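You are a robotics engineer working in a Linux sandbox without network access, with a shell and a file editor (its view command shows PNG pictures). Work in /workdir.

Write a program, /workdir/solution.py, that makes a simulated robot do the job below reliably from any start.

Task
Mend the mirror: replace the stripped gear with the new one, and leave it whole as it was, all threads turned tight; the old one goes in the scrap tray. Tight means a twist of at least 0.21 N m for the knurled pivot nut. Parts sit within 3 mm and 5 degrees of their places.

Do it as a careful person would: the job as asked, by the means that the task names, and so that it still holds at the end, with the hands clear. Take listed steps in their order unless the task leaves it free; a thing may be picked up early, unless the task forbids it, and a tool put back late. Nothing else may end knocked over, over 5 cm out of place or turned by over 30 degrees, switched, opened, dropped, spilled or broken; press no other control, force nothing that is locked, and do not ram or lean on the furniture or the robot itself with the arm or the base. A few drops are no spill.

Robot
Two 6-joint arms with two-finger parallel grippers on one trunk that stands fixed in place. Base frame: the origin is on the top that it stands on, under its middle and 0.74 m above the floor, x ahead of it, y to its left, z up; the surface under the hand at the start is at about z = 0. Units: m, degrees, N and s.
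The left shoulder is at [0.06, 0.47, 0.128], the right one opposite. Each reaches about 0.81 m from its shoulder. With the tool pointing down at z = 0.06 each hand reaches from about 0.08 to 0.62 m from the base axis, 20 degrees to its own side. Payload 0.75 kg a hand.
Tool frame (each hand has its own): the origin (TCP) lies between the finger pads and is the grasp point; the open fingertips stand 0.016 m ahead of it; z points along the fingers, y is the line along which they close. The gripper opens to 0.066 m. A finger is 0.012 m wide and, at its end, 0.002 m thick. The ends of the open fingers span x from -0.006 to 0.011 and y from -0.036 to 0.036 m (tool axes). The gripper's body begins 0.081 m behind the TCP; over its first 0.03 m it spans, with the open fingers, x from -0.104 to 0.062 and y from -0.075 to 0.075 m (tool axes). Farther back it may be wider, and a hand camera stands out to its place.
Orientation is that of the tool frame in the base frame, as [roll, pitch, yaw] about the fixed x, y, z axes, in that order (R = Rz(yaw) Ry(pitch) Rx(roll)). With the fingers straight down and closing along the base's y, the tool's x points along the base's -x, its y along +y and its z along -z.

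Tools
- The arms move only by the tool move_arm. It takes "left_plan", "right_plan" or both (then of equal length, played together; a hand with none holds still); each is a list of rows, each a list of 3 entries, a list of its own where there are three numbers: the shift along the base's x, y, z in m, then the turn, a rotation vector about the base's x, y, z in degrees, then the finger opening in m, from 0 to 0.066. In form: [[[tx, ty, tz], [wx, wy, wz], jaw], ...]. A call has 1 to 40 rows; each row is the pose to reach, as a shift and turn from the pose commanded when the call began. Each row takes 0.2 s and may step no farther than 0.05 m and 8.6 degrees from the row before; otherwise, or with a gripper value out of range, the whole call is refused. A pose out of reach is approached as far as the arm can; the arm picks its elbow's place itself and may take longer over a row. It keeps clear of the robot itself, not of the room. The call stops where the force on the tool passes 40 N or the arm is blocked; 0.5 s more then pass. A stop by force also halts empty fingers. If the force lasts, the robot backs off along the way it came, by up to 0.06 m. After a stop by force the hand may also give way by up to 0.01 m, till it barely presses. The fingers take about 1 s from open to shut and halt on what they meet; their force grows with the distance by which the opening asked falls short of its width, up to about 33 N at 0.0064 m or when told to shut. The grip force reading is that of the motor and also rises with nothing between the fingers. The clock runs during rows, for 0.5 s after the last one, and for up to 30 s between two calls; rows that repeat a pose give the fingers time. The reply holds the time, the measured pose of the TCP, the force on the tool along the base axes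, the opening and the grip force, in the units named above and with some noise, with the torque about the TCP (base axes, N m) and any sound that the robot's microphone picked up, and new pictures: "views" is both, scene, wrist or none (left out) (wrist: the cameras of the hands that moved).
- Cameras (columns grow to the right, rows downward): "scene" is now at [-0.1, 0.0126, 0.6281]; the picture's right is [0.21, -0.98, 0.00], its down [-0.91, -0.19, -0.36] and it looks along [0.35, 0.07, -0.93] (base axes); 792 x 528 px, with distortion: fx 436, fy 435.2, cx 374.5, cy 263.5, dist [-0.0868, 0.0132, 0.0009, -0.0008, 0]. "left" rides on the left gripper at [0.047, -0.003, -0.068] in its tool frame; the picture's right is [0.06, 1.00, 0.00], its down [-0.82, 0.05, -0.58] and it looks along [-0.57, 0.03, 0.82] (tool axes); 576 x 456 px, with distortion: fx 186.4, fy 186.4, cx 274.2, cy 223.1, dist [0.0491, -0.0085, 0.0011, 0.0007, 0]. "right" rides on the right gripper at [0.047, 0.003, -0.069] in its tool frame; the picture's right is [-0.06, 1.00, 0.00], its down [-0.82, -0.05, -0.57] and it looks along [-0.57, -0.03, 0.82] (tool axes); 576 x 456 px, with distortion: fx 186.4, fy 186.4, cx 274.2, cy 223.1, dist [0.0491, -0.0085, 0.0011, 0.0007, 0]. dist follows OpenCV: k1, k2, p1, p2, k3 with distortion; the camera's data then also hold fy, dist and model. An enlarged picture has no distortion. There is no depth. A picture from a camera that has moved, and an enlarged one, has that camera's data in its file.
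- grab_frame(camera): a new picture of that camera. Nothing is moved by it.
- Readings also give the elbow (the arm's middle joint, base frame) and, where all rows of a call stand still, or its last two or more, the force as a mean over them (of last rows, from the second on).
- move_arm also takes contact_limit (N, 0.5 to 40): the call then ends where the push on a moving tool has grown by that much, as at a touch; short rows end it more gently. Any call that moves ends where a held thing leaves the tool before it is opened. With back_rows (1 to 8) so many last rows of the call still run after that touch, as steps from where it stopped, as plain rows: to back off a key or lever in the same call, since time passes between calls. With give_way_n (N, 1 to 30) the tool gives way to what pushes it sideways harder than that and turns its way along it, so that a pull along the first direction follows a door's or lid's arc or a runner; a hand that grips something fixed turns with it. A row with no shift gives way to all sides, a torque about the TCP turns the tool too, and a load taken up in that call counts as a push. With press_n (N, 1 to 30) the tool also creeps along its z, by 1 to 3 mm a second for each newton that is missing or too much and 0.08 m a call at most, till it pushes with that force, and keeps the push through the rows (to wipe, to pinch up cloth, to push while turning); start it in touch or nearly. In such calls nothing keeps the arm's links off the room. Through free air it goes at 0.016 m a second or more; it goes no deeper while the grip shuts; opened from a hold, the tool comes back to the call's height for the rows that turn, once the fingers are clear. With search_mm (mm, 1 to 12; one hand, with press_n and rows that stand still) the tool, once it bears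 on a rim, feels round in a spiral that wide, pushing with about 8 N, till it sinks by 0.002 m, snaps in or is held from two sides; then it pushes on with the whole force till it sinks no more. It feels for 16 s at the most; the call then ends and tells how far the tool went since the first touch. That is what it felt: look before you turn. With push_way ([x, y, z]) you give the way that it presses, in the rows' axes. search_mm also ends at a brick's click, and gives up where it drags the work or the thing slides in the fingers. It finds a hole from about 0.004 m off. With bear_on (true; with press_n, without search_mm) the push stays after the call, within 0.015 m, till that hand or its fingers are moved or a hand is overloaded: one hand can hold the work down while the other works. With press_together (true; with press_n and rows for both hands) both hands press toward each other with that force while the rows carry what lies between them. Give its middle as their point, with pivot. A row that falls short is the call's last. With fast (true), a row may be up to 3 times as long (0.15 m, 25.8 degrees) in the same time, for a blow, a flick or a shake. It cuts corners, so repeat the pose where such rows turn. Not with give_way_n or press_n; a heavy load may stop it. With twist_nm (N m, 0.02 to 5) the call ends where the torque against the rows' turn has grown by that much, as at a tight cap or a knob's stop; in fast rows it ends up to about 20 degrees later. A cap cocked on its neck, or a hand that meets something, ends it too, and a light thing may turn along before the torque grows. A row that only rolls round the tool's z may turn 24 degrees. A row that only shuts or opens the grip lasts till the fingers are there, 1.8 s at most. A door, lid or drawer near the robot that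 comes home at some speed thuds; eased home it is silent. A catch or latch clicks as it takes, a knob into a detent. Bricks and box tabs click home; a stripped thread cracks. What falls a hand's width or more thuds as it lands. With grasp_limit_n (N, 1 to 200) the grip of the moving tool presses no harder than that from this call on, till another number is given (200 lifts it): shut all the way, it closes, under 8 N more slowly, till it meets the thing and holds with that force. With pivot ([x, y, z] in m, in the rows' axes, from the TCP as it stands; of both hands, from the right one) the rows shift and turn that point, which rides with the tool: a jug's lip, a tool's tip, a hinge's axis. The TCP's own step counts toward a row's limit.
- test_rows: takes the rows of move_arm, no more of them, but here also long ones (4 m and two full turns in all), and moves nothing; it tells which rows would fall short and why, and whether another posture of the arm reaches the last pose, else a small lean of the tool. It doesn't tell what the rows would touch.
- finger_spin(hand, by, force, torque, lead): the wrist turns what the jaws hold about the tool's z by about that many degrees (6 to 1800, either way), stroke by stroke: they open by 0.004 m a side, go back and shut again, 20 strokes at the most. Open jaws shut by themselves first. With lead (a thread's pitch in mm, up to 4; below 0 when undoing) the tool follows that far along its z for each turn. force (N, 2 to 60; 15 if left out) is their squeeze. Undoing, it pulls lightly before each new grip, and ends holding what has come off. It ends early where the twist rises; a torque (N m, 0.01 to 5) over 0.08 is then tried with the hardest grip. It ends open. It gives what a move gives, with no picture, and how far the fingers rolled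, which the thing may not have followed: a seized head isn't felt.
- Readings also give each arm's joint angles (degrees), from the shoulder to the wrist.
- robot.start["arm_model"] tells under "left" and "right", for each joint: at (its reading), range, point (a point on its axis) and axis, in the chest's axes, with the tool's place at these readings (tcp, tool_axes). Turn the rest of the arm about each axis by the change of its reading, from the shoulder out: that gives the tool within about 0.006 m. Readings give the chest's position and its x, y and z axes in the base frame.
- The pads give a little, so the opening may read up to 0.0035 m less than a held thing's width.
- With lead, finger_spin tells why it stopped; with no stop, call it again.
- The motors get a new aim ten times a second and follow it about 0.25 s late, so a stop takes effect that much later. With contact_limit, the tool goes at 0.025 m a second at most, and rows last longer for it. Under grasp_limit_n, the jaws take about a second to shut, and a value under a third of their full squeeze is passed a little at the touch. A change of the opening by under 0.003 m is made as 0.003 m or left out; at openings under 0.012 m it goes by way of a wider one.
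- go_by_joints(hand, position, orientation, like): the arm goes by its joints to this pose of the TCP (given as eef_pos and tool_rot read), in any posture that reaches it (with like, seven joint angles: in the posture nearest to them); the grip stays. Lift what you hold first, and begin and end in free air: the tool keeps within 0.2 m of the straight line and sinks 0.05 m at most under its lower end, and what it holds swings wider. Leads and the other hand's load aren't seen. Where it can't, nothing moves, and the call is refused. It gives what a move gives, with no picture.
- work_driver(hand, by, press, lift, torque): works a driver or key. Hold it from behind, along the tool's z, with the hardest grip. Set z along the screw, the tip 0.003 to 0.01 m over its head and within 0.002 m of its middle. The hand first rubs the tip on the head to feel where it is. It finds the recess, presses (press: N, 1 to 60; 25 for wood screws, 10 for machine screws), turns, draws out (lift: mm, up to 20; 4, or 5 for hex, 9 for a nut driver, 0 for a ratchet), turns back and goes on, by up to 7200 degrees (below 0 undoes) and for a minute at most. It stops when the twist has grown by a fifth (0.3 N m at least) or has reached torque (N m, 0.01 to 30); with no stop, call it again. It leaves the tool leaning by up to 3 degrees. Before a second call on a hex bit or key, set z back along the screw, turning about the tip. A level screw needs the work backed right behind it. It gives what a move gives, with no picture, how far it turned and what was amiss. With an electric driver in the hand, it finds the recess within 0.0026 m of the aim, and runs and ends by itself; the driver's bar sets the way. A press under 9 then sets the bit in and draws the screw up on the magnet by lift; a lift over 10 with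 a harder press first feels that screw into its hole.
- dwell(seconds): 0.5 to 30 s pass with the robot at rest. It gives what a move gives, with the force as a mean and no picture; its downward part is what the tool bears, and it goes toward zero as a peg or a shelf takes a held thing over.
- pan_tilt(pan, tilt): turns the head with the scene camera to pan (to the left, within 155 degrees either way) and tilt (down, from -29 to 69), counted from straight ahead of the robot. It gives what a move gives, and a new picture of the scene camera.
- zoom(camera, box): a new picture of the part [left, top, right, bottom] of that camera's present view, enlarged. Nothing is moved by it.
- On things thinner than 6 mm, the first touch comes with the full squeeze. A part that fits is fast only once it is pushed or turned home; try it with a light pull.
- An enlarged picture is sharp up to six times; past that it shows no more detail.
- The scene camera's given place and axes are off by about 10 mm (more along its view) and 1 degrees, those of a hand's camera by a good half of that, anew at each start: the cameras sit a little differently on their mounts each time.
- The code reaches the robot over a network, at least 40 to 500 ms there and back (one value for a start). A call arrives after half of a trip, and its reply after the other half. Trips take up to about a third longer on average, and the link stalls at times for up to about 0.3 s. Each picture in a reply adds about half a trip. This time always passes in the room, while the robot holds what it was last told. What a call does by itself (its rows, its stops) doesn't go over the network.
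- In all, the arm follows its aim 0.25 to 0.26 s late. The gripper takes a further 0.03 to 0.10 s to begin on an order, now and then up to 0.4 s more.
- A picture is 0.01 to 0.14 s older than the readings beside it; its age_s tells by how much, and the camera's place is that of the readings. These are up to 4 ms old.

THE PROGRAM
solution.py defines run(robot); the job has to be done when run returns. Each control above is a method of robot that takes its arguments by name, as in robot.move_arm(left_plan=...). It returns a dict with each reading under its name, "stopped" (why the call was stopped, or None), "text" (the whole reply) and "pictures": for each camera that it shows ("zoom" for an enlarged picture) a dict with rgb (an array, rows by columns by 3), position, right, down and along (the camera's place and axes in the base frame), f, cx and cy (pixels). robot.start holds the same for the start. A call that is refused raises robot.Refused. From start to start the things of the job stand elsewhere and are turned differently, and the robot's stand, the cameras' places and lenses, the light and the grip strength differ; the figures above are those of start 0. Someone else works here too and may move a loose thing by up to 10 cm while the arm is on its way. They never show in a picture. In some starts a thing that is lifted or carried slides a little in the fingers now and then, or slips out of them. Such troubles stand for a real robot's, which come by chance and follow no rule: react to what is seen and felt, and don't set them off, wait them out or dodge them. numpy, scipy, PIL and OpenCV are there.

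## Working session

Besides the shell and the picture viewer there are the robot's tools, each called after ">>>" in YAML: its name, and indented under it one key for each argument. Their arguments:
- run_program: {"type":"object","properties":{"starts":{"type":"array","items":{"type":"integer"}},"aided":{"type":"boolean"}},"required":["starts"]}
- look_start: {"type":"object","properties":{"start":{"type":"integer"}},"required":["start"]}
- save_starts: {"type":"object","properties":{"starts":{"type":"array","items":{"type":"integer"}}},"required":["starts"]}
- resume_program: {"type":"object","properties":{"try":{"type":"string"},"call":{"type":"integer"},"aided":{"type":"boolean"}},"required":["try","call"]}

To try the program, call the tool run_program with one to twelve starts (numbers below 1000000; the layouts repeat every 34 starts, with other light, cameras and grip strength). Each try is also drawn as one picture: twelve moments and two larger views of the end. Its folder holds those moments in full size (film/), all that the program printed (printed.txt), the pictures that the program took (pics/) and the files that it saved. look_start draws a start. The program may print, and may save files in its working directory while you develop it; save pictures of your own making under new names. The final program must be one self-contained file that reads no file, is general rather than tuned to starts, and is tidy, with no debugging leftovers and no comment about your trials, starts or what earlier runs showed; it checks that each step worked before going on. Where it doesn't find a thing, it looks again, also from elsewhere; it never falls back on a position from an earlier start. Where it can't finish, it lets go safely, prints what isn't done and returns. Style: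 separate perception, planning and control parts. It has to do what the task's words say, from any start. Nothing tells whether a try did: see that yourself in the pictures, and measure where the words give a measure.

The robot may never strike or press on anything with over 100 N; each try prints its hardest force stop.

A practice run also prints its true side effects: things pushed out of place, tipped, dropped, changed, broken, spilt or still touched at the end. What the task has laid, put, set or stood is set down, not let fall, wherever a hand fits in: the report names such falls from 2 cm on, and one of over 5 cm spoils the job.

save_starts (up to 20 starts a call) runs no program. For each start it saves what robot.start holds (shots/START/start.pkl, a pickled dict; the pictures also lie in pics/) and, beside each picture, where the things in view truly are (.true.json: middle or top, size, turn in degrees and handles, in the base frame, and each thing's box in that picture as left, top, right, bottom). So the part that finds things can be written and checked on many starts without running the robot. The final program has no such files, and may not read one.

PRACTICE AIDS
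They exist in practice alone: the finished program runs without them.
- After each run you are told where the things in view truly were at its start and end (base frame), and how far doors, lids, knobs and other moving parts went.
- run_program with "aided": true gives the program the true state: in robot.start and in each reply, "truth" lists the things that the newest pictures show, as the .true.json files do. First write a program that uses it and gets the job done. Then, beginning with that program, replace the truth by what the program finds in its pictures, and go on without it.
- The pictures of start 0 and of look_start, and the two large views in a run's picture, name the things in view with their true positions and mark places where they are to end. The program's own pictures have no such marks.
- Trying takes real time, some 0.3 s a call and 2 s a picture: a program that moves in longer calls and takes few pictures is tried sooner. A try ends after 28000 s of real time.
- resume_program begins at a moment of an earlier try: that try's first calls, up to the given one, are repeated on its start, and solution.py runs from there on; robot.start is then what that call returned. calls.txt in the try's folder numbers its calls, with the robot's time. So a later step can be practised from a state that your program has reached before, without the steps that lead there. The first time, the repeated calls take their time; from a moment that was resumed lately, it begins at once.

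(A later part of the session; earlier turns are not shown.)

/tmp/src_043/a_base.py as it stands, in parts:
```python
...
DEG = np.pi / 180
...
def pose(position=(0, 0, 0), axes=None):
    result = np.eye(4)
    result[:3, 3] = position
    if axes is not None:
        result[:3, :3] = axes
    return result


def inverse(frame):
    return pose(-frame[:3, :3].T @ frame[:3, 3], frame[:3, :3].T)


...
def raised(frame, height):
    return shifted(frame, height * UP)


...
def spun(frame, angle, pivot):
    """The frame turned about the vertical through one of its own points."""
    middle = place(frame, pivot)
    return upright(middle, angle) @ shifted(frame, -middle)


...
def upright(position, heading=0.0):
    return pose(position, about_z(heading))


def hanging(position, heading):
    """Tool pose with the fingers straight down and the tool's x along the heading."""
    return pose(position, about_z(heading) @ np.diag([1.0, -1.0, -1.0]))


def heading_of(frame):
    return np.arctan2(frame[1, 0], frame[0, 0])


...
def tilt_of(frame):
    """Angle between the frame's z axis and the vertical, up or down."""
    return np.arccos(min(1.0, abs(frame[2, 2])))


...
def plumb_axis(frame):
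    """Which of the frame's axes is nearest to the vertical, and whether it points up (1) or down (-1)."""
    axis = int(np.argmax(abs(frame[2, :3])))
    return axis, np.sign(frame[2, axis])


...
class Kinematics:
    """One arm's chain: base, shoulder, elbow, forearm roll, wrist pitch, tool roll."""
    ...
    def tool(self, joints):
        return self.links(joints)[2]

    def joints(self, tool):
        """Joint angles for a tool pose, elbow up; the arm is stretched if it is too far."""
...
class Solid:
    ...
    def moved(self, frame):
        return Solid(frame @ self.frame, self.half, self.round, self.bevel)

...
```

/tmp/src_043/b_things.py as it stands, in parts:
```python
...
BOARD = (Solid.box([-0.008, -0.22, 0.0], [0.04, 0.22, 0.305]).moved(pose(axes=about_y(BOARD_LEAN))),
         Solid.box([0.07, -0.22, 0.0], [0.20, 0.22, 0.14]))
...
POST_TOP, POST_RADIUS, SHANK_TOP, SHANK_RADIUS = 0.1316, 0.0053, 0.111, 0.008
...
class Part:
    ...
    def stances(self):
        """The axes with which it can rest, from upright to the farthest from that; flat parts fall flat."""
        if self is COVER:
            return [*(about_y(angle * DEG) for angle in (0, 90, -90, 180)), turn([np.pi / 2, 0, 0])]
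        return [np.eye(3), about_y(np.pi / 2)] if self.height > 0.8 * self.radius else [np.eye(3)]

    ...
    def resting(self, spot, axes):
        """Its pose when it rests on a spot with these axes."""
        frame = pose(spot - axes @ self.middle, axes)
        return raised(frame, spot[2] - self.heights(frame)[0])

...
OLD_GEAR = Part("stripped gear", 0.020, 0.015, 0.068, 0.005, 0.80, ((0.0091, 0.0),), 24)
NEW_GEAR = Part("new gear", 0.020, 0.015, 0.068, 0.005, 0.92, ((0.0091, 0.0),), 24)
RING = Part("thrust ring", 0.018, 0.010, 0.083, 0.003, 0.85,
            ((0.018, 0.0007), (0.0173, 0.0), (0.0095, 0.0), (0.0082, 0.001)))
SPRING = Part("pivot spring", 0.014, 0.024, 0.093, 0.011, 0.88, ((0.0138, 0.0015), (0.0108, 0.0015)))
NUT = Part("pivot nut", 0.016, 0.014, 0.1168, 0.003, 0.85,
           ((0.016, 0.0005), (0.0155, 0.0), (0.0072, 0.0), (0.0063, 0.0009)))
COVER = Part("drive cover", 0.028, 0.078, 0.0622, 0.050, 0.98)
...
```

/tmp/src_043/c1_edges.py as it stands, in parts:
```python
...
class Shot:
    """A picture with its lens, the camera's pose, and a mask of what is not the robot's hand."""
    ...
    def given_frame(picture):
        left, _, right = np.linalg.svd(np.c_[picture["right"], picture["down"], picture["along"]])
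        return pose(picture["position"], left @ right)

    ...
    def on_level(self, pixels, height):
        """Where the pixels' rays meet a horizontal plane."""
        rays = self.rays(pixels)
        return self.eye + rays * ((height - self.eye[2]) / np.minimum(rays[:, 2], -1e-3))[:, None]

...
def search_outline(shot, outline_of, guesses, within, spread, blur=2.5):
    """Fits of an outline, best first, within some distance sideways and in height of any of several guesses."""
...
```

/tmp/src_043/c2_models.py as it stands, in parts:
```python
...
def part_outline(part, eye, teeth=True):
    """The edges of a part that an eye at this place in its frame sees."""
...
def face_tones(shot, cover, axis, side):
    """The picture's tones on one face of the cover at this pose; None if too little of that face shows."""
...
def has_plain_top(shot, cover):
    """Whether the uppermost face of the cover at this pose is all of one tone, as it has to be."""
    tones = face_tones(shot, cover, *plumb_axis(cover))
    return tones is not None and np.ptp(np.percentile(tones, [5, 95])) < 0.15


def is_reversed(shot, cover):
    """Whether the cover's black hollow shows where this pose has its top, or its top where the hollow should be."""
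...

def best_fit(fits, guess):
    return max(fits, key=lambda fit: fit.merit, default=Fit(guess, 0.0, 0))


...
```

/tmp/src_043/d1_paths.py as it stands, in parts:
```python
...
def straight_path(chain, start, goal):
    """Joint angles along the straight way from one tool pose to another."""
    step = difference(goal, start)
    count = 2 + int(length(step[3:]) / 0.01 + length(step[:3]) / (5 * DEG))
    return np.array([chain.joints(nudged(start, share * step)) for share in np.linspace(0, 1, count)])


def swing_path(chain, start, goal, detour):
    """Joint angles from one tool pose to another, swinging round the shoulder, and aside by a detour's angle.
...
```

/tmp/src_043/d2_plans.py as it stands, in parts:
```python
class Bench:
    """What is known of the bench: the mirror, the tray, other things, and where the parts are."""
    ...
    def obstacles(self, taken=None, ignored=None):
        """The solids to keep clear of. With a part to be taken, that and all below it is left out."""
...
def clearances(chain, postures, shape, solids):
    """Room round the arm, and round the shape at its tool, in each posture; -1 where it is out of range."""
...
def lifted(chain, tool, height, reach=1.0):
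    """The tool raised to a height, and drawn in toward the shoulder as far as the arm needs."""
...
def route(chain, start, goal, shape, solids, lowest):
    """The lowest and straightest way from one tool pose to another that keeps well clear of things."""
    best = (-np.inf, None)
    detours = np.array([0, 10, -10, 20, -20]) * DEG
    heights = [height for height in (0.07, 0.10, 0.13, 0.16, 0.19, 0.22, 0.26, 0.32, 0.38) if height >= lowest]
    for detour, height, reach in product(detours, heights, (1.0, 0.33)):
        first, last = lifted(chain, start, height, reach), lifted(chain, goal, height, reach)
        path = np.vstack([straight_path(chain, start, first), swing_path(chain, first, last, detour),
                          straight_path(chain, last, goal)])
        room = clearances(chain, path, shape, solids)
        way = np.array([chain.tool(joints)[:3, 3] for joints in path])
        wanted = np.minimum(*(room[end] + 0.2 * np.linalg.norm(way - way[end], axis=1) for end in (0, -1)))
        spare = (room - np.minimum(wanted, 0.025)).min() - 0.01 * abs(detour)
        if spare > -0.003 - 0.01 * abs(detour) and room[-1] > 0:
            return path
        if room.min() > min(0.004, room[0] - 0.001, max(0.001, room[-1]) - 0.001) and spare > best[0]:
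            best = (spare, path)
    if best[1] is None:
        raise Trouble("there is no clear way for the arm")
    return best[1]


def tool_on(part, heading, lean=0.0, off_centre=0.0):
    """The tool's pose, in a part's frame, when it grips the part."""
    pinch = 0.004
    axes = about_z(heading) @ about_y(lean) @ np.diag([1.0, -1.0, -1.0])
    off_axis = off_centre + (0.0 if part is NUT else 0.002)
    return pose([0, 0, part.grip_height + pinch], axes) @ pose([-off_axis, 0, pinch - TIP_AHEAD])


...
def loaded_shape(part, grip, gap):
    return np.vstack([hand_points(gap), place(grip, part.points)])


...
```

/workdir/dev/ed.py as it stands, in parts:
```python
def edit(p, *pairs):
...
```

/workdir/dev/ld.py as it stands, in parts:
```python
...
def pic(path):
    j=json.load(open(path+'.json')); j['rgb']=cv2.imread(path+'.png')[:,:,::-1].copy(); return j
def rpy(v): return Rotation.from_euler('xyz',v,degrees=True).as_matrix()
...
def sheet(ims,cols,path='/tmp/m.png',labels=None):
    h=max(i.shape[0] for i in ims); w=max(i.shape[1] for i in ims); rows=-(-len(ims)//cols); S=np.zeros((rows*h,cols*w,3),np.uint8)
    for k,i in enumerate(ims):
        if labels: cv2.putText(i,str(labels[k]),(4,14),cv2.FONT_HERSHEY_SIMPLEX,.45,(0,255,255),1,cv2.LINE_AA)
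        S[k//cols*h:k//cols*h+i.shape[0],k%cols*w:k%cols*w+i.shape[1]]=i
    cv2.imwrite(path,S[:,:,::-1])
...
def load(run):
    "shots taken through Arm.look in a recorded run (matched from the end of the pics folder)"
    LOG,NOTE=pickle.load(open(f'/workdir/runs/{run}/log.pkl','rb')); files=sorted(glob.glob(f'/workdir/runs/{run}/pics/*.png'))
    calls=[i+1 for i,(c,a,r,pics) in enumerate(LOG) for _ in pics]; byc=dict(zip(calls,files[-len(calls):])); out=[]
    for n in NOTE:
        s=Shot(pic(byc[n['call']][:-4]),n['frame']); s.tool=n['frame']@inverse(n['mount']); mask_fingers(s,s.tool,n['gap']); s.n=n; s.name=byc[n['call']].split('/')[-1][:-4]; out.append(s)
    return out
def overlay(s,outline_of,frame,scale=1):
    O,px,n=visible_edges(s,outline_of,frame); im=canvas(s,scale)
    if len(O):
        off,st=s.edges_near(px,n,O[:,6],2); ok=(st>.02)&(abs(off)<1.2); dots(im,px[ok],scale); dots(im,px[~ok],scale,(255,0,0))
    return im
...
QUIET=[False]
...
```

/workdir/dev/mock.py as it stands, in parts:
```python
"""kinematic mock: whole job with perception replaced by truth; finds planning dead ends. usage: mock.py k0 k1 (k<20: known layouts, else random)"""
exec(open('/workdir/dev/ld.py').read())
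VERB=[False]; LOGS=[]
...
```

View /workdir/runs/044_start205/film.png

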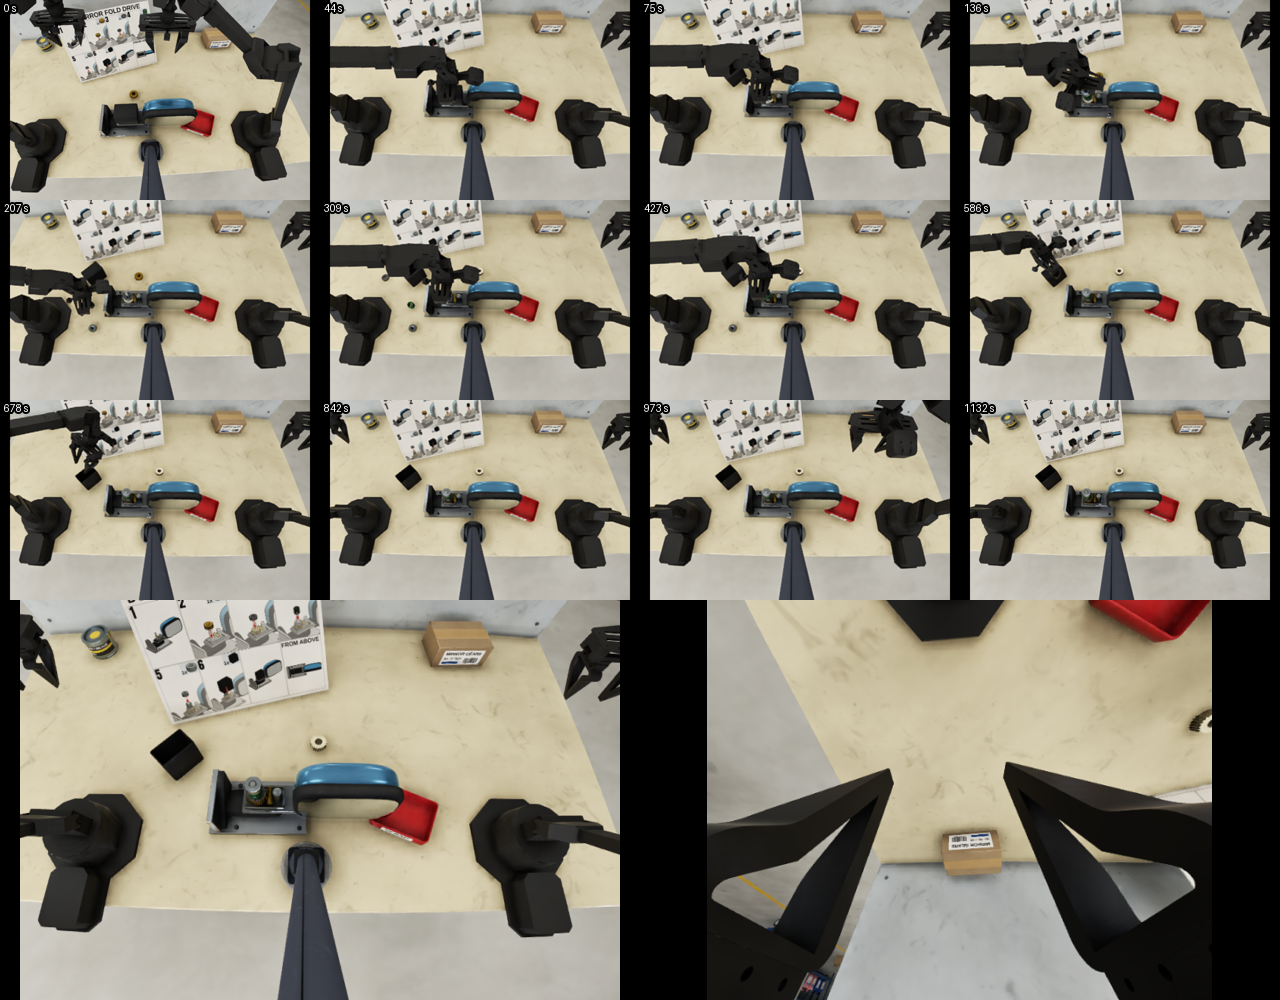

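View /workdir/runs/044_start213/film.png

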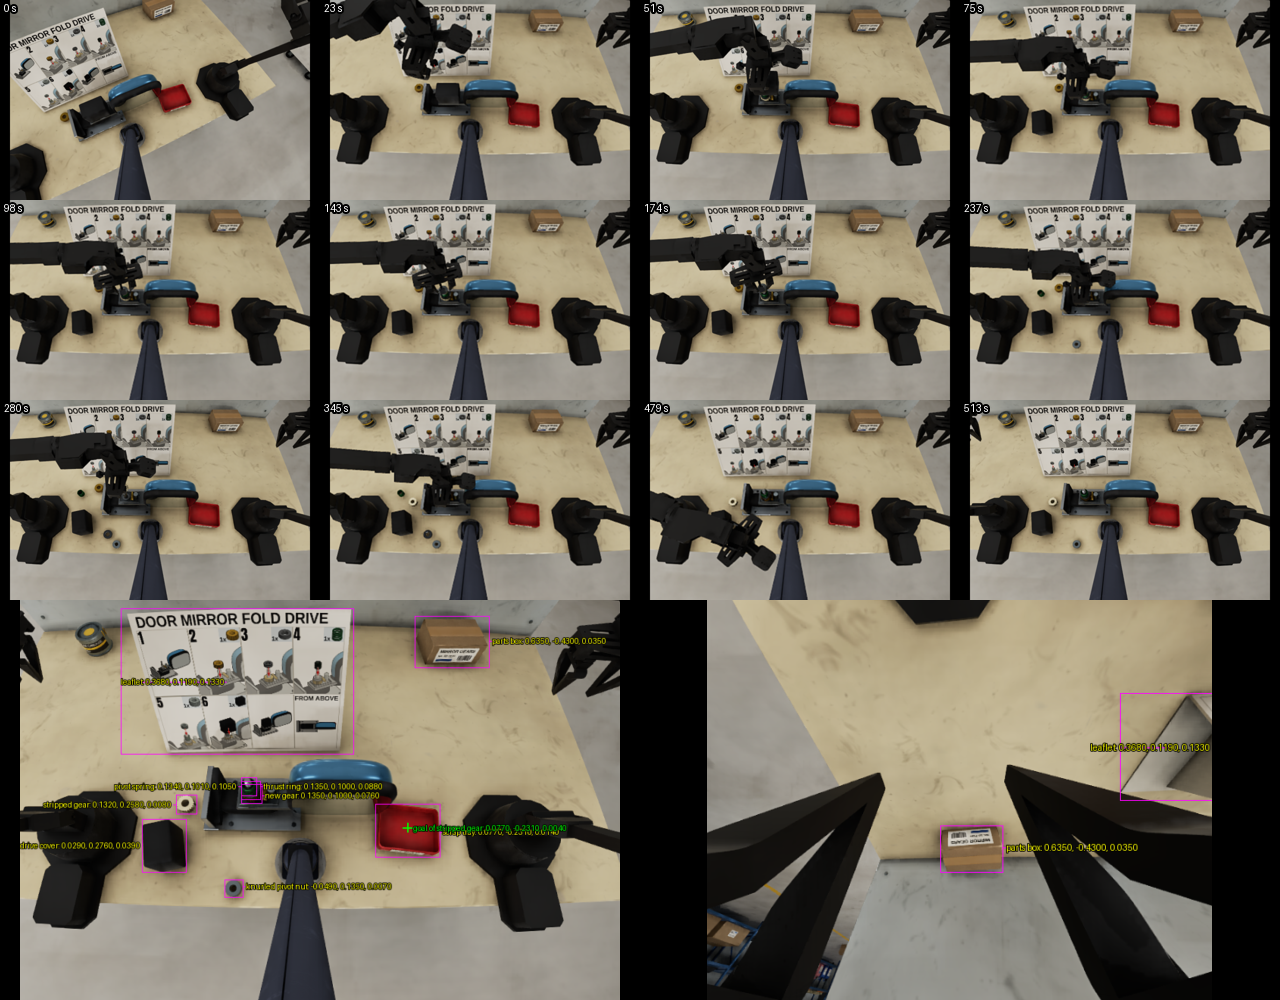

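```bash
cd /workdir && cat > /tmp/v.py <<'EOF'
import sys; sys.path.insert(0,'/workdir/dev')
from ld import *
files=sorted(glob.glob('runs/044_start205/pics/*.png'),key=lambda f:int(f.split('/')[-1].split('_')[0]))
names=[f.split('/')[-1][:-4] for f in files]; print(names[-100:-60])
k=names.index('515_left'); want=files[k-9:k+15]
ims=[cv2.resize((255*(cv2.imread(f)[:,:,::-1]/255.)**.7).astype(np.uint8),(256,200)) for f in want]
sheet(ims,5,labels=[f.split('/')[-1][:-4] for f in want])
EOF
python /tmp/v.py; awk '$2>560 && $2<700' runs/044_start205/calls.txt | cut -d' ' -f1,2,4 | tr '\n' ';'
```

```text
['279_zoom', '281_zoom', '316_zoom', '317_zoom', '320_zoom', '322_zoom', '327_zoom', '330_zoom', '357_zoom', '358_zoom', '360_zoom', '362_zoom', '369_zoom', '371_zoom', '456_zoom', '457_zoom', '459_zoom', '461_zoom', '468_zoom', '470_zoom', '473_scene', '479_left', '480_zoom', '482_zoom', '486_zoom', '489_zoom', '495_zoom', '496_scene', '498_zoom', '510_zoom', '515_left', '516_zoom', '518_zoom', '522_left', '523_zoom', '525_zoom', '529_left', '530_zoom', '531_zoom', '532_scene']
404 560.2 move_arm;405 561.1 move_arm;406 561.9 move_arm;407 563.1 dwell;408 564.2 dwell;409 565.3 dwell;410 566.4 dwell;411 567.5 move_arm;412 568.9 move_arm;413 573.9 move_arm;414 574.1 zoom;415 574.2 zoom;416 577.6 move_arm;417 577.7 zoom;418 581.6 move_arm;419 581.8 zoom;420 583.5 move_arm;421 585.5 move_arm;422 586.7 move_arm;423 588.3 move_arm;424 590.3 move_arm;425 590.4 zoom;426 594.5 move_arm;427 594.6 zoom;428 595.5 go_by_joints;429 596.8 move_arm;430 597.9 pan_tilt;431 602.3 move_arm;432 604.0 move_arm;433 604.8 go_by_joints;434 606.0 move_arm;435 608.5 move_arm;436 608.6 grab_frame;437 608.8 zoom;438 621.2 move_arm;439 621.4 zoom;440 621.6 test_rows;441 621.8 test_rows;442 624.6 move_arm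;443 624.7 zoom;444 630.3 move_arm;445 630.4 zoom;446 632.5 move_arm;447 634.5 move_arm;448 636.5 move_arm;449 638.2 move_arm;450 640.2 move_arm;451 640.3 zoom;452 641.5 pan_tilt;453 655.4 move_arm;454 655.5 zoom;455 656.8 move_arm;456 658.0 move_arm;457 658.9 move_arm;458 659.7 move_arm;459 660.5 move_arm;460 661.4 move_arm;461 662.2 move_arm;462 663.0 move_arm;463 664.9 move_arm;464 667.9 move_arm;465 672.5 move_arm;466 672.6 zoom;467 677.8 go_by_joints;468 679.0 move_arm;469 681.9 move_arm;470 682.0 grab_frame;471 682.2 zoom;472 686.2 move_arm;473 686.4 zoom;474 691.4 go_by_joints;475 692.6 move_arm;476 695.5 move_arm;477 695.6 grab_frame;478 695.8 zoom;479 699.9 move_arm;
```

View /tmp/m.png

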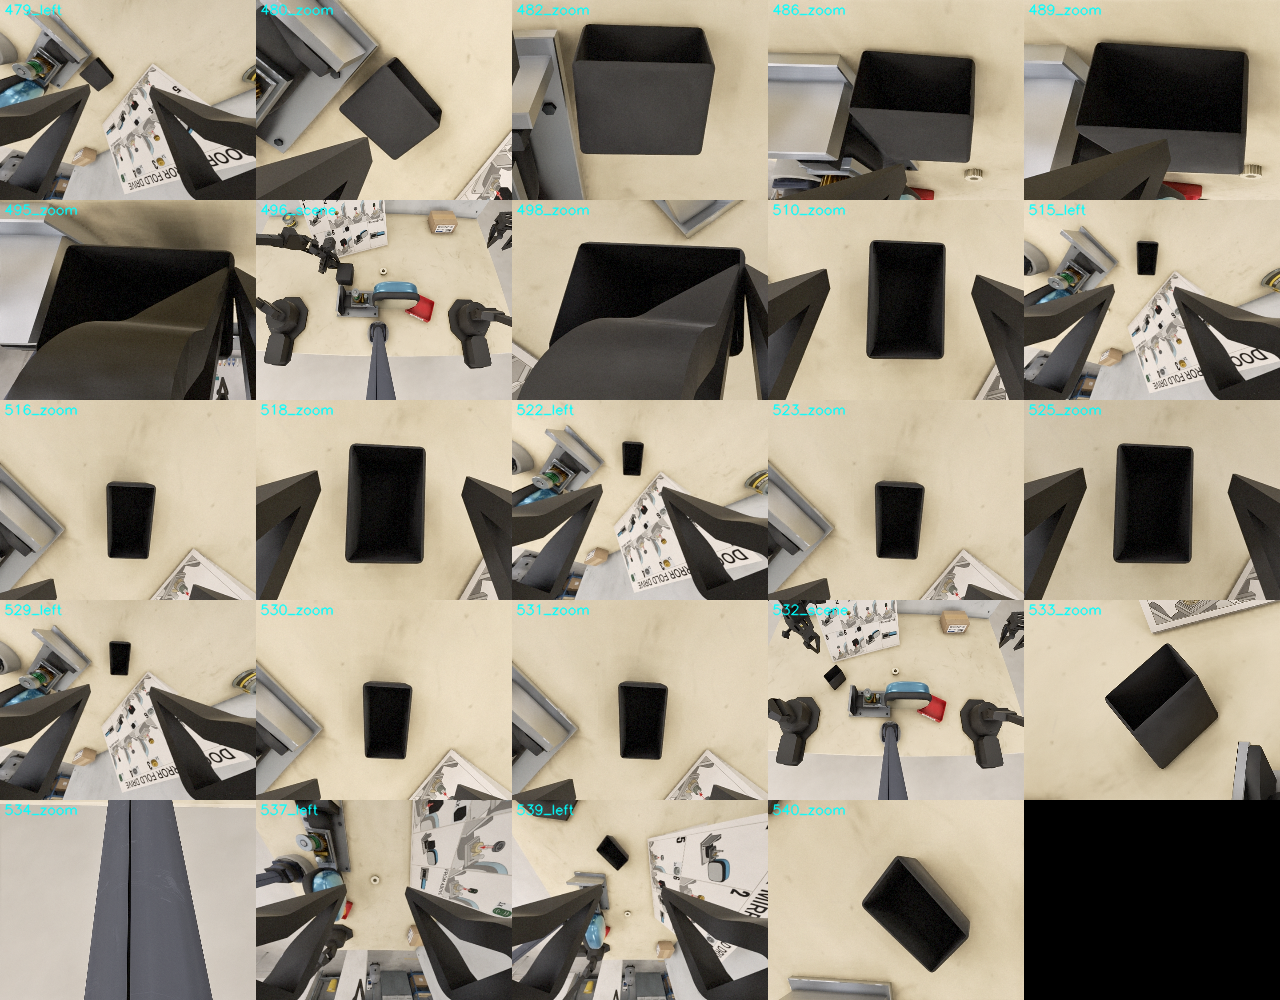

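```bash
cd /workdir && cat > /tmp/v.py <<'EOF'
import sys; sys.path.insert(0,'/workdir/dev')
from ld import *
QUIET[0]=True
ims=[]
for n in ('510_zoom','518_zoom','516_zoom','530_zoom','533_zoom','540_zoom'):
    s=Shot(pic('runs/044_start205/pics/'+n)); dark=(s.tone.mean(2)<.3); lab,_=ndimage.label(dark); sizes=np.bincount(lab.ravel()); sizes[0]=0
    c=np.array(ndimage.center_of_mass(lab==sizes.argmax()))[::-1]; spot=s.on_level(c,.078)[0]*[1,1,0]
    guesses=[spun(COVER.resting(spot,COVER.stances[3]),a*DEG,COVER.middle) for a in range(-75,91,15)]
    rough=search_outline(s,partial(part_outline,COVER),guesses,(.03,.02),[.08,.08,.1,.02,.02,.02]); f=rough[0]
    t=face_tones(s,f.frame,*plumb_axis(f.frame)); print(n,'%.2f'%f.support,np.percentile(t,[5,25,50,75,95]).round(2),has_plain_top(s,f.frame),is_reversed(s,f.frame))
    ims.append(cv2.resize(overlay(s,lambda e:part_outline(COVER,e),f.frame),(400,316)))
sheet(ims,3)
for run,calls in (('029_start1',None),): pass
EOF
python /tmp/v.py; grep -n "has_plain_top" src/*.py
```

```text
510_zoom 1.00 [0.11 0.13 0.15 0.18 0.27] False False
518_zoom 1.00 [0.11 0.12 0.15 0.18 0.3 ] False False
516_zoom 1.00 [0.11 0.14 0.15 0.17 0.2 ] True False
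530_zoom 1.00 [0.12 0.14 0.16 0.18 0.24] True False
533_zoom 1.00 [0.12 0.14 0.16 0.22 0.28] False False
540_zoom 1.00 [0.12 0.14 0.16 0.2  0.29] False False
src/c2_models.py:80:def has_plain_top(shot, cover):
src/c2_models.py:105:    return [fit for fit in fits if part is not COVER or has_plain_top(shot, fit.frame)]
```

```bash
cd /workdir && python - <<'EOF'
exec(open('dev/ed.py').read())
edit('src/c2_models.py',
(('def has_plain_top(shot, cover):','def best_fit('),
'''def is_hollow(tones):
    return np.median(tones) < 0.25


def has_plain_top(shot, cover):
    """Whether the uppermost face of the cover at this pose is of one tone; in the hollow, some light falls on walls."""
    tones = face_tones(shot, cover, *plumb_axis(cover))
    return tones is not None and np.ptp(np.percentile(tones, [5, 95])) < (0.3 if is_hollow(tones) else 0.15)


def is_reversed(shot, cover):
    """Whether the cover's black hollow shows where this pose has its top, or its top where the hollow should be."""
    for side in (1, -1):
        tones = face_tones(shot, cover, 2, side)
        if tones is not None:
            return is_hollow(tones) == (side > 0)
    return False


'''))
EOF
python /tmp/v.py; cat dev/mock.py; ls runs/044_start213/pics/*.png | sort -t/ -k4 -n | tail -12 | xargs -n1 basename | tr '\n' ' '
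```

```text
510_zoom 1.00 [0.11 0.13 0.15 0.18 0.27] True False
518_zoom 1.00 [0.11 0.12 0.15 0.18 0.3 ] True False
516_zoom 1.00 [0.11 0.14 0.15 0.17 0.2 ] True False
530_zoom 1.00 [0.12 0.14 0.16 0.18 0.24] True False
533_zoom 1.00 [0.12 0.14 0.16 0.22 0.28] True False
540_zoom 1.00 [0.12 0.14 0.16 0.2  0.29] True False
"""kinematic mock: whole job with perception replaced by truth; finds planning dead ends. usage: mock.py k0 k1 (k<20: known layouts, else random)"""
exec(open('/workdir/dev/ld.py').read())
VERB=[False]; LOGS=[]
def note(*a,quiet=False):
    if a[0]=='TROUBLE': LOGS.append('%s: %s'%(STEP[0],a[1]))
STEP=['']
def mark(job,name,index=0):
    STEP[0]=name; b=job.bench
    if name=='put on the drive cover' and W.stance is not None:
        r=np.random.default_rng(W.k*7+W.stance); sp=b.free_spots(); sol=b.obstacles(COVER)
        for _ in range(500):
            spot=sp[r.integers(len(sp))]; f=COVER.resting(spot,about_z(r.uniform(-np.pi,np.pi))@COVER.stances[W.stance])
            if length(spot-W.m[:3,3])<.2 and min(s.distance(place(f,COVER.points)).min() for s in sol)>.01: break
        W.parts[COVER]=f; b.lying[COVER]=f.copy(); W.info.append('stance %d at %s %.0f'%(W.stance,place(inverse(W.m),spot)[:2].round(2),np.degrees(np.arctan2(*(inverse(W.m)@f)[1::-1,[0,2,2,0,2][W.stance]]))))
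def layout(k):
    if k<34: return pickle.load(open('/workdir/dev/layouts.pkl','rb'))[k]
    r=np.random.default_rng(k)
    while True:
        if r.random()<.5: m=upright([r.choice([.135,.135,.185,.115]),r.choice([0,.1,.1,.2,.05,.15,.25]),0],-np.pi/2)
        else: m=upright([r.choice([.115,.165,.215,.265]),r.choice([-.05,-.1,-.15,-.2,-.25,0]),0],np.pi/2)
        tray=m@upright([r.uniform(.25,.43),r.uniform(-.13,.13),0],r.uniform(-40,40)*DEG); gear=m@upright([r.uniform(-.27,.16),r.uniform(-.14,.14),0])
        board=m@upright([r.uniform(-.08,.09),r.uniform(.13,.29),0],np.pi/2+r.uniform(-20,20)*DEG)
        if heading_of(m)>0: board=m@upright([r.uniform(-.08,.09),m[0,3]+r.uniform(.08,.2),0],np.pi/2+r.uniform(-20,20)*DEG)
        sol=[*ROBOT_BODY,*(s.moved(m) for s in MIRROR_BODY),*(s.moved(board) for s in BOARD)]; g=gear[:3,3]
        fl=place(tray,grid([-.065,0,.065],[-.05,0,.05],[.014]))
        if min(s.distance(g+.007*UP) for s in sol+[TRAY.moved(tray)])<.045 or min(s.distance(fl).min() for s in sol)<.01 or min(g[0],tray[0,3])<0.0: continue
        if min(s.moved(board).distance(place(m,grid([-.11,0,.1,.27],[-.06,.06],[.01,.1]))).min() for s in BOARD)<.03: continue
        if HEAD.moved(m).distance(tray[:3,3]+.1*UP)<.035: continue
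        sh=Kinematics(1 if heading_of(m)<0 else -1).shoulder
        if length((m[:3,3]-sh)[:2])>.5 or length((tray[:3,3]-sh*[1,-1,1])[:2])>.45 or length((g-sh)[:2])>.5: continue
        return m,tray,gear,board
REAL=dict(spot_mirror=spot_mirror,spot_board=spot_board)
class W: pass
class Robot:
    class Refused(Exception): pass
    def __init__(s):
        s.cmd={'left':hanging([.33,.44,.3],np.pi),'right':hanging([.3,-.47,.32],np.pi)}; s.gap={'left':.066,'right':.066}; s.held={}; s.calls=0; s.worst=(1,''); s.start=s.reply(); s.rows=0
    def reply(s):
        s.calls+=1; r={'stopped':None,'clock':0,'pictures':{k:None for k in('left','right','scene','zoom')}}
        for h,p in s.cmd.items():
            r.update({h+'_eef_pos':p[:3,3],h+'_tool_rot':Rotation.from_matrix(p[:3,:3]).as_euler('xyz',degrees=True),h+'_finger_gap':s.gap[h],h+'_joint angles':np.zeros(7),h+'_contact_force':np.zeros(3),h+'_ft_torque':np.zeros(3)})
        return r
    def __getattr__(s,n): return lambda **a:s.reply()
    def kept_out(s,h,tool):
        f=hand_points(s.gap[h]); f=f[(f[:,2]>-.05)|(abs(f[:,1])>.03)]
        return Solid.drum(.06,.47 if h=='left' else -.47,.112+W.keep,-.05,.082).distance(place(tool,f)).min()<0
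    def test_rows(s,**a):
        h='left' if 'left_plan' in a else 'right'; r=s.reply(); W.tests+=1
        if any(s.kept_out(h,nudged(s.cmd[h],np.r_[np.array(w)*DEG,t])) for t,w,j in a[h+'_plan']): r[h+' hand would fall short']='x'
        return r
    def move_arm(s,**a):
        h='left' if 'left_plan' in a else 'right'; K=Kinematics(1 if h=='left' else -1); c0=s.cmd[h]; P=[]; prev=np.zeros(6)
        for t,w,j in a[h+'_plan']:
            d=np.r_[np.array(w)*DEG,t]; roll=abs(unit(turn_vector(turn(d[:3])@turn(prev[:3]).T))@c0[:3,2])>.99
            if length(d[3:]-prev[3:])>.05 or length(turn_vector(turn(d[:3])@turn(prev[:3]).T))>(24 if roll else 8.6)*DEG: raise s.Refused('row too long')
            if s.kept_out(h,nudged(c0,d)) and not s.kept_out(h,c0):
                s.cmd[h]=nudged(c0,prev); r=s.reply(); r[h+' hand out of reach, approached as far as the arm can']='body'; return r
            prev=d; P.append(K.joints(nudged(c0,d))); s.rows+=1
        s.cmd[h]=tool=K.tool(P[-1])
        if length((tool-nudged(c0,d))[:3,3])>.002: LOGS.append('%s: short by %.3f'%(STEP[0],length((tool-nudged(c0,d))[:3,3])))
        if h in s.held:
            p,g=s.held[h]; W.parts[p]=tool@g
            if len(P)>4:
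                for q in P:
                    f=K.tool(q)@g; x=f[0,3]; e=x+.085 if heading_of(W.m)<0 else W.m[0,3]+.225-x; W.carry.append((p.heights(f)[0],e))
            if j>0: del s.held[h]; W.parts[p]=W.settle(p,W.parts[p]); s.gap[h]=j
        elif j==0:
            p=min(W.parts,key=lambda p:length(place(W.parts[p],(p.grip_height+.016)*UP if is_upright(W.parts[p]) else p.middle)-tool[:3,3])); g=inverse(tool)@W.parts[p]; s.held[h]=(p,g); s.gap[h]=(COVER_WALL if p.is_pinched(g) else 2*p.radius)-.001
        else: s.gap[h]=j
        sol=[*ROBOT_BODY,*(x.moved(W.m) for x in MIRROR_BODY if x in(HEAD,BRACKET,SAIL,THREAD)),*(x.moved(W.tray) for x in TRAY_WALLS),*([] if W.board is None else (x.moved(W.board) for x in BOARD))]
        P=P[::2]+P[-1:]; room=clearances(K,P,hand_points(s.gap[h]),sol).min()
        if room<s.worst[0]: s.worst=(room,STEP[0])
        if VERB[0] and room<.006:
            c=np.array([clearances(K,P,hand_points(s.gap[h]),[x]) for x in sol]); i,j=np.unravel_index(c.argmin(),c.shape); print(s.calls,STEP[0],'room %.4f'%room,'solid',i-len(ROBOT_BODY),'row',j,len(P),place(inverse(W.m),K.tool(P[j])[:3,3]),np.degrees(P[j]).round(0),s.gap[h],file=sys.stderr)
        return s.reply()
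def floor_of(p,f):
    l=inverse(W.m)@f
    if length((l-p.mounted)[:2,3])<.004 and not(p is OLD_GEAR and W.on(COVER)): return p.seat
    if W.on(COVER) and length((l-COVER.mounted)[:2,3])<.03: return .1402
    if TRAY.moved(W.tray).distance(f[:3,3]*[1,1,0]+.01*UP)<0: return .004
    return 0.
W.on=lambda p:length((inverse(W.m)@W.parts[p]-p.mounted)[:3,3])<.004
W.settle=lambda p,f:p.resting(np.r_[place(f,p.middle)[:2],floor_of(p,f)],squared(f))
is_reversed=lambda *a:False
class Shot:
    def __init__(s,*a): s.frame=np.eye(4)
    given_frame=staticmethod(lambda p:np.eye(4))
    def mask_out(s,*a): pass
    def within(s,f): s.tool=f; return s
Arm.look=lambda s,points=None:Shot(); Arm.calibrate_camera=lambda s:True; Arm.aim_for=lambda s,j,m=0:s.chain.tool(j); Arm.anchor=lambda s:(setattr(s,'aim',s.read_pose),setattr(s,'anchored',True))
zoom_box=lambda *a:None; Hand.level_by=lambda s,seen,*a:seen
spot_table_edge=lambda *a:W.m@upright([0,-.222,0],-np.pi/2); spot_mirror=lambda *a:W.m; spot_board=lambda *a:W.board; spot_tray=lambda *a:W.tray
find_mirror_from_hand=fit_mirror=lambda *a:Fit(W.m,.9,200); find_part=lambda shot,p,*a,**k:Fit(W.parts[p],.9,200); spot_likely_places=lambda shot,p,*a:[W.parts[p][:3,3]]
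fit_held=lambda shot,p,g:Fit(inverse(shot.tool)@W.parts[p],.9,200); height_on_post=lambda shot,m,p:p.seat if W.on(p) else None
def spot_bare_table(shot,solids):
    x0,x1=(-.085,.7) if heading_of(W.m)<0 else(-.4,W.m[0,3]+.225); eye=np.array([-.1,0,.628]); around=np.vstack([circle(r,0,8)[:,:3] for r in(.015,.032)]); P=(WORK_AREA[:,None]+around).reshape(-1,3)
    hid=np.any([s.grown(.012).hides(eye,P) for s in solids if s.top<.6],0).reshape(len(WORK_AREA),-1); off=((P[:,0]<x0)|(P[:,0]>x1)).reshape(len(WORK_AREA),-1)
    return np.where((off&~hid).any(1),-1,~hid.any(1))
def feel_down(s,goal,h=0):
    if s.load is None: W.info.append('FELT'); s.line_to(goal); return 0.
    f=s.pose@s.grip; d=s.load.heights(f)[0]-(.127 if s.load is NUT and floor_of(NUT,f)>.1 else floor_of(s.load,f)); s.line_to(raised(s.pose,-min(d,s.pose[2,3]-goal[2,3]))); return s.pose[2,3]-goal[2,3]
Hand.feel_down=feel_down
def unscrew(s,height,may_be_loose):
    h=s.hand; lo,hi=plan_strokes(h.chain,h.pose,s.bench.obstacles(NUT)); W.info.append('stroke %.0f'%np.degrees(hi-lo)); s.regrip_nut(hi,height,200); h.roll_to(lo)
def screw_on(s):
    h=s.hand; lo,hi=plan_strokes(h.chain,h.pose,s.bench.obstacles()); h.roll_to(hi); s.bench.mounted.append(NUT); s.regrip_nut(lo,NUT.seat,18)
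Fitter.unscrew=unscrew; Fitter.screw_on=screw_on; Fitter.press_cover=lambda s:None
def trial(k,stance=None):
    W.k,W.stance,W.tests,W.keep=k,stance,0,float(__import__('os').environ.get('KEEP',0))
    W.m,W.tray,gear,W.board=layout(k); W.parts={p:W.m@p.mounted for p in(OLD_GEAR,RING,SPRING,NUT,COVER)}; W.parts[NEW_GEAR]=gear; W.info=[]; W.carry=[]; LOGS.clear()
    r=Robot(); t0=time.time(); job=Repair(r); import io,contextlib; o=io.StringIO()
    with contextlib.redirect_stdout(o): job.carry_out()
    ok=o.getvalue().startswith('The mirror'); I=inverse(W.m)
    c=np.array(W.carry); W.info.append('risk %.1f edge %.0f'%((np.maximum(c[:,0],0)/np.maximum(c[:,1],.02))[c[:,1]<.15].sum()/10,1e3*c[:,1].min()))
    print(k,'OK ' if ok else 'BAD',W.m[:2,3].round(2),'tray',(I@W.tray)[:2,3].round(2),'gear',(I@gear)[:2,3].round(2),'calls',r.calls,'tests',W.tests,'rows',r.rows,'room %.0f'%(r.worst[0]*1e3),r.worst[1][:18],*W.info,'%.0fs'%(time.time()-t0),list(dict.fromkeys(LOGS)) or '',flush=True)
    return job
if __name__=='__main__':
    if sys.argv[1]=='-v': VERB[0]=sys.argv.pop(1)
    for a in sys.argv[1:]:
        a,*st=a.split('s')
        for k in(range(*map(int,a.split(':'))) if ':' in a else [int(a)]): trial(k,int(st[0]) if st else None)
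316_zoom.png 320_zoom.png 322_zoom.png 327_zoom.png 329_zoom.png 355_zoom.png 356_zoom.png 359_zoom.png 362_zoom.png 368_zoom.png 386_scene.png 389_zoom.png 
```

```bash
cd /workdir && cat > dev/t_route.py <<'EOF'
from ld import *
from scipy.spatial.transform import Rotation as R
m,tray,gear,board=pickle.load(open('/workdir/dev/layouts.pkl','rb'))[9]
b=Bench(); b.mirror,b.tray=m,tray; b.clutter=[s.moved(board) for s in BOARD]; b.mounted=[NEW_GEAR,RING,SPRING]
b.lying={COVER:upright([.029,.276,0],-167*DEG),OLD_GEAR:upright([.132,.258,0])}
p=pic('/workdir/runs/044_start213/pics/368_zoom'); cam=Shot.given_frame(p)
j=pic('/workdir/start0/pics/000_left'); mount=inverse(pose([0.367,0.4127,0.2922],rpy([179.9,-0.8,-180.0])))@Shot.given_frame(j)
w=pic('/workdir/runs/044_start213/pics/368_zoom'); tool=cam@inverse(mount); ch=Kinematics(1)
print(tool[:3,3],np.degrees(heading_of(tool)),np.degrees(tilt_of(tool)),np.degrees(ch.joints(tool)))
start=hanging([-.05,.135,.048],heading_of(tool)); grip=inverse(tool_on(NUT,np.pi)); shape=loaded_shape(NUT,grip,.031)
goal=m@raised(NUT.mounted,POST_TOP+.014-NUT.seat)@inverse(grip); print('goal joints',np.degrees(ch.joints(goal)))
sol=b.obstacles(); print('room ends',clearances(ch,[ch.joints(start),ch.joints(goal)],shape,sol))
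for reach in (1,.33,.29,.25,.2):
    row=[]
    for h in (.1,.16,.22,.32):
        f,l=lifted(ch,start,h,reach),lifted(ch,goal,h,reach); path=np.vstack([straight_path(ch,start,f),swing_path(ch,f,l,0),straight_path(ch,l,goal)]); row.append(clearances(ch,path,shape,sol).min())
    print(reach,np.round(row,4))
try: path=route(ch,start,goal,shape,sol,.07); print('route',clearances(ch,path,shape,sol).min())
except Trouble as t: print(t)
EOF
python dev/t_route.py
```

```text
[-0.0581  0.1263  0.0428] 61.36587861462732 2.964343321123699 [-109.0078    9.316   115.7117    0.0861   52.0087    9.5608]
goal joints [-78.511    4.3514  96.8601   0.      78.7885  11.489 ]
room ends [0.03   0.0178]
1 [-0.0255 -0.0275 -0.0275 -0.0275]
0.33 [0.002  0.0019 0.0019 0.0019]
0.29 [0.014  0.014  0.0178 0.0178]
0.25 [0.0032 0.014  0.0178 0.0178]
0.2 [-0.0092  0.014   0.0171  0.0178]
there is no clear way for the arm
```

```bash
cd /workdir && python - <<'EOF'
exec(open('dev/ed.py').read())
edit('src/d2_plans.py',('product(detours, heights, (1.0, 0.33))','product(detours, heights, (1.0, 0.33, 0.27))'))
EOF
python dev/t_route.py | tail -1; cat dev/moves.py; python dev/moves.py 2>&1 | tail -45; cat /tmp/mk.sh
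```

```text
route 0.01780449381476481
exec(open('/workdir/dev/ld.py').read())
import re
L=pickle.load(open('/workdir/dev/layouts.pkl','rb'))
for d in sorted(glob.glob('/workdir/runs/0[2-9][0-9]_start*')):
    try: T=open(d+'/notes.txt').read().split('\n'); LOG,NOTE=pickle.load(open(d+'/log.pkl','rb'))
    except Exception: continue
    if any('DROP' in l or 'TIPPED' in l for l in T) and '-a' not in sys.argv: continue
    for l in T:
        m=re.match(r'\[(\d+)\] TROUBLE the (?:fingers missed the )?([a-z ]+?)( is not where it was)?$',l)
        if m and m[2] in PARTS:
            c=int(m[1]); p=m[2]; a=[n for n in NOTE if n['call']<=c and p in n['lying']]; b=[n for n in NOTE if n['call']>c and p in n['lying']]
            if not a or not b: continue
            a,b=a[-1],b[min(1,len(b)-1)]; A,B=a['lying'][p][:3,3],b['lying'][p][:3,3]; M=b['mirror']; q=B*[1,1,0]
            gap=lambda S:min(s.distance(q+s.frame[2,3]*UP) for s in S)-PARTS[p].radius
            oth=[PARTS[k].body.moved(f) for k,f in b['lying'].items() if k!=p]
            print(d[-12:],p[:12].ljust(12),A[:2].round(3),B[:2].round(3),'moved %.0f'%(1e3*length((B-A)[:2])),'plate %.0f head %.0f robot %.0f parts %.0f'%tuple(1e3*g for g in(gap([PLATE.moved(M)]),gap([HEAD.moved(M)]),gap(ROBOT_BODY),gap(oth) if oth else 1)))
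/023_start14 new gear     [0.269 0.046] [0.269 0.046] moved 0 plate 45 head 46 robot 199 parts 69
/023_start14 new gear     [0.269 0.046] [0.269 0.046] moved 0 plate 45 head 46 robot 198 parts 69
/023_start14 new gear     [0.269 0.046] [0.268 0.046] moved 0 plate 45 head 46 robot 198 parts 69
/023_start14 new gear     [0.268 0.046] [0.268 0.046] moved 0 plate 45 head 46 robot 198 parts 70
s/023_start8 stripped gea [ 0.275 -0.047] [0.265 0.034] moved 81 plate 38 head 63 robot 193 parts 1000
s/025_start4 stripped gea [0.277 0.004] [0.318 0.095] moved 100 plate 102 head 143 robot 258 parts 1000
s/025_start9 thrust ring  [0.26 0.44] [0.247 0.515] moved 76 plate 290 head 475 robot 66 parts 182
/028_start39 drive cover  [ 0.021 -0.181] [-0.002 -0.115] moved 70 plate 82 head 111 robot 33 parts 275
/028_start40 pivot spring [ 0.279 -0.262] [ 0.349 -0.235] moved 75 plate 108 head 235 robot 251 parts 151
/028_start41 stripped gea [0.286 0.036] [0.273 0.092] moved 57 plate 50 head 95 robot 215 parts 1000
/028_start44 thrust ring  [-0.02  -0.281] [-0.028 -0.331] moved 51 plate 176 head 357 robot 38 parts 120
/028_start46 new gear     [0.052 0.149] [0.044 0.244] moved 95 plate 13 head 117 robot 98 parts 13
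/028_start49 new gear     [0.197 0.245] [0.282 0.231] moved 87 plate 126 head 301 robot 198 parts 31
s/029_start5 drive cover  [ 0.3  -0.34] [ 0.3   -0.341] moved 1 plate 72 head 250 robot 137 parts 108
/030_start72 pivot spring [0.143 0.301] [0.152 0.355] moved 55 plate 124 head 305 robot 25 parts 102
/030_start77 new gear     [ 0.599 -0.466] [0.189 0.239] moved 816 plate 6 head 191 robot 136 parts 42
/030_start77 new gear     [0.189 0.239] [0.234 0.283] moved 62 plate 67 head 245 robot 127 parts 59
/030_start78 stripped gea [ 0.261 -0.02 ] [ 0.268 -0.006] moved 16 plate 63 head 95 robot 194 parts 1000
/030_start78 stripped gea [ 0.265 -0.006] [ 0.268 -0.006] moved 3 plate 63 head 95 robot 194 parts 1000
/030_start78 stripped gea [ 0.268 -0.006] [ 0.261 -0.022] moved 18 plate 56 head 94 robot 188 parts 1000
/030_start78 stripped gea [ 0.268 -0.006] [ 0.266 -0.006] moved 2 plate 61 head 93 robot 192 parts 1000
/030_start78 stripped gea [ 0.261 -0.022] [ 0.266 -0.006] moved 17 plate 61 head 93 robot 192 parts 1000
031_start108 thrust ring  [ 0.262 -0.38 ] [ 0.227 -0.453] moved 80 plate 215 head 398 robot 42 parts 121
032_start105 pivot spring [0.26  0.138] [0.28  0.075] moved 66 plate 61 head 98 robot 222 parts 42
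032_start110 pivot nut    [0.16  0.303] [0.113 0.323] moved 52 plate 91 head 273 robot 32 parts 139
032_start120 stripped gea [0.239 0.44 ] [0.235 0.379] moved 61 plate 154 head 339 robot 69 parts 1000
/032_start77 drive cover  [0.   0.28] [-0.047  0.249] moved 57 plate 80 head 234 robot 110 parts 62
/033_start23 stripped gea [0.08  0.281] [-0.012  0.316] moved 99 plate 119 head 286 robot 42 parts 1000
/033_start26 new gear     [0.01  0.117] [0.004 0.191] moved 74 plate 52 head 169 robot 117 parts 18
/033_start29 new gear     [0.043 0.337] [0.043 0.337] moved 1 plate 20 head 195 robot 6 parts 46
/033_start29 new gear     [0.043 0.337] [0.02  0.327] moved 25 plate 38 head 195 robot 20 parts 23
034_start154 pivot nut    [0.26 0.44] [0.267 0.365] moved 76 plate 150 head 333 robot 108 parts 201
/034_start57 pivot spring [0.1   0.281] [0.051 0.333] moved 72 plate 108 head 292 robot 15 parts 88
/034_start63 thrust ring  [-0.001  0.282] [-0.034  0.333] moved 62 plate 98 head 231 robot 40 parts 92
/034_start63 stripped gea [0.135 0.169] [0.143 0.174] moved 9 plate -25 head 16 robot 151 parts 1000
/034_start65 drive cover  [0.259 0.441] [0.343 0.484] moved 95 plate 197 head 369 robot 148 parts 440
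037_start164 stripped gea [ 0.295 -0.07 ] [ 0.355 -0.087] moved 62 plate 225 head 168 robot 291 parts 1000
/037_start29 new gear     [0.042 0.338] [0.027 0.293] moved 47 plate 30 head 161 robot 52 parts 11
/042_start27 drive cover  [0.   0.26] [0.   0.26] moved 0 plate 46 head 140 robot 82 parts 61
/043_start27 drive cover  [0.28  0.039] [0.28  0.039] moved 0 plate 76 head 74 robot 201 parts 94
cd /workdir; (OMP_NUM_THREADS=1 python3 dev/mock.py $1 > /tmp/o0.txt 2>&1 & OMP_NUM_THREADS=1 python3 dev/mock.py $2 > /tmp/o1.txt 2>&1; wait); cat /tmp/o0.txt /tmp/o1.txt | sed 's/tray.*calls/calls/' | cut -c1-190
```

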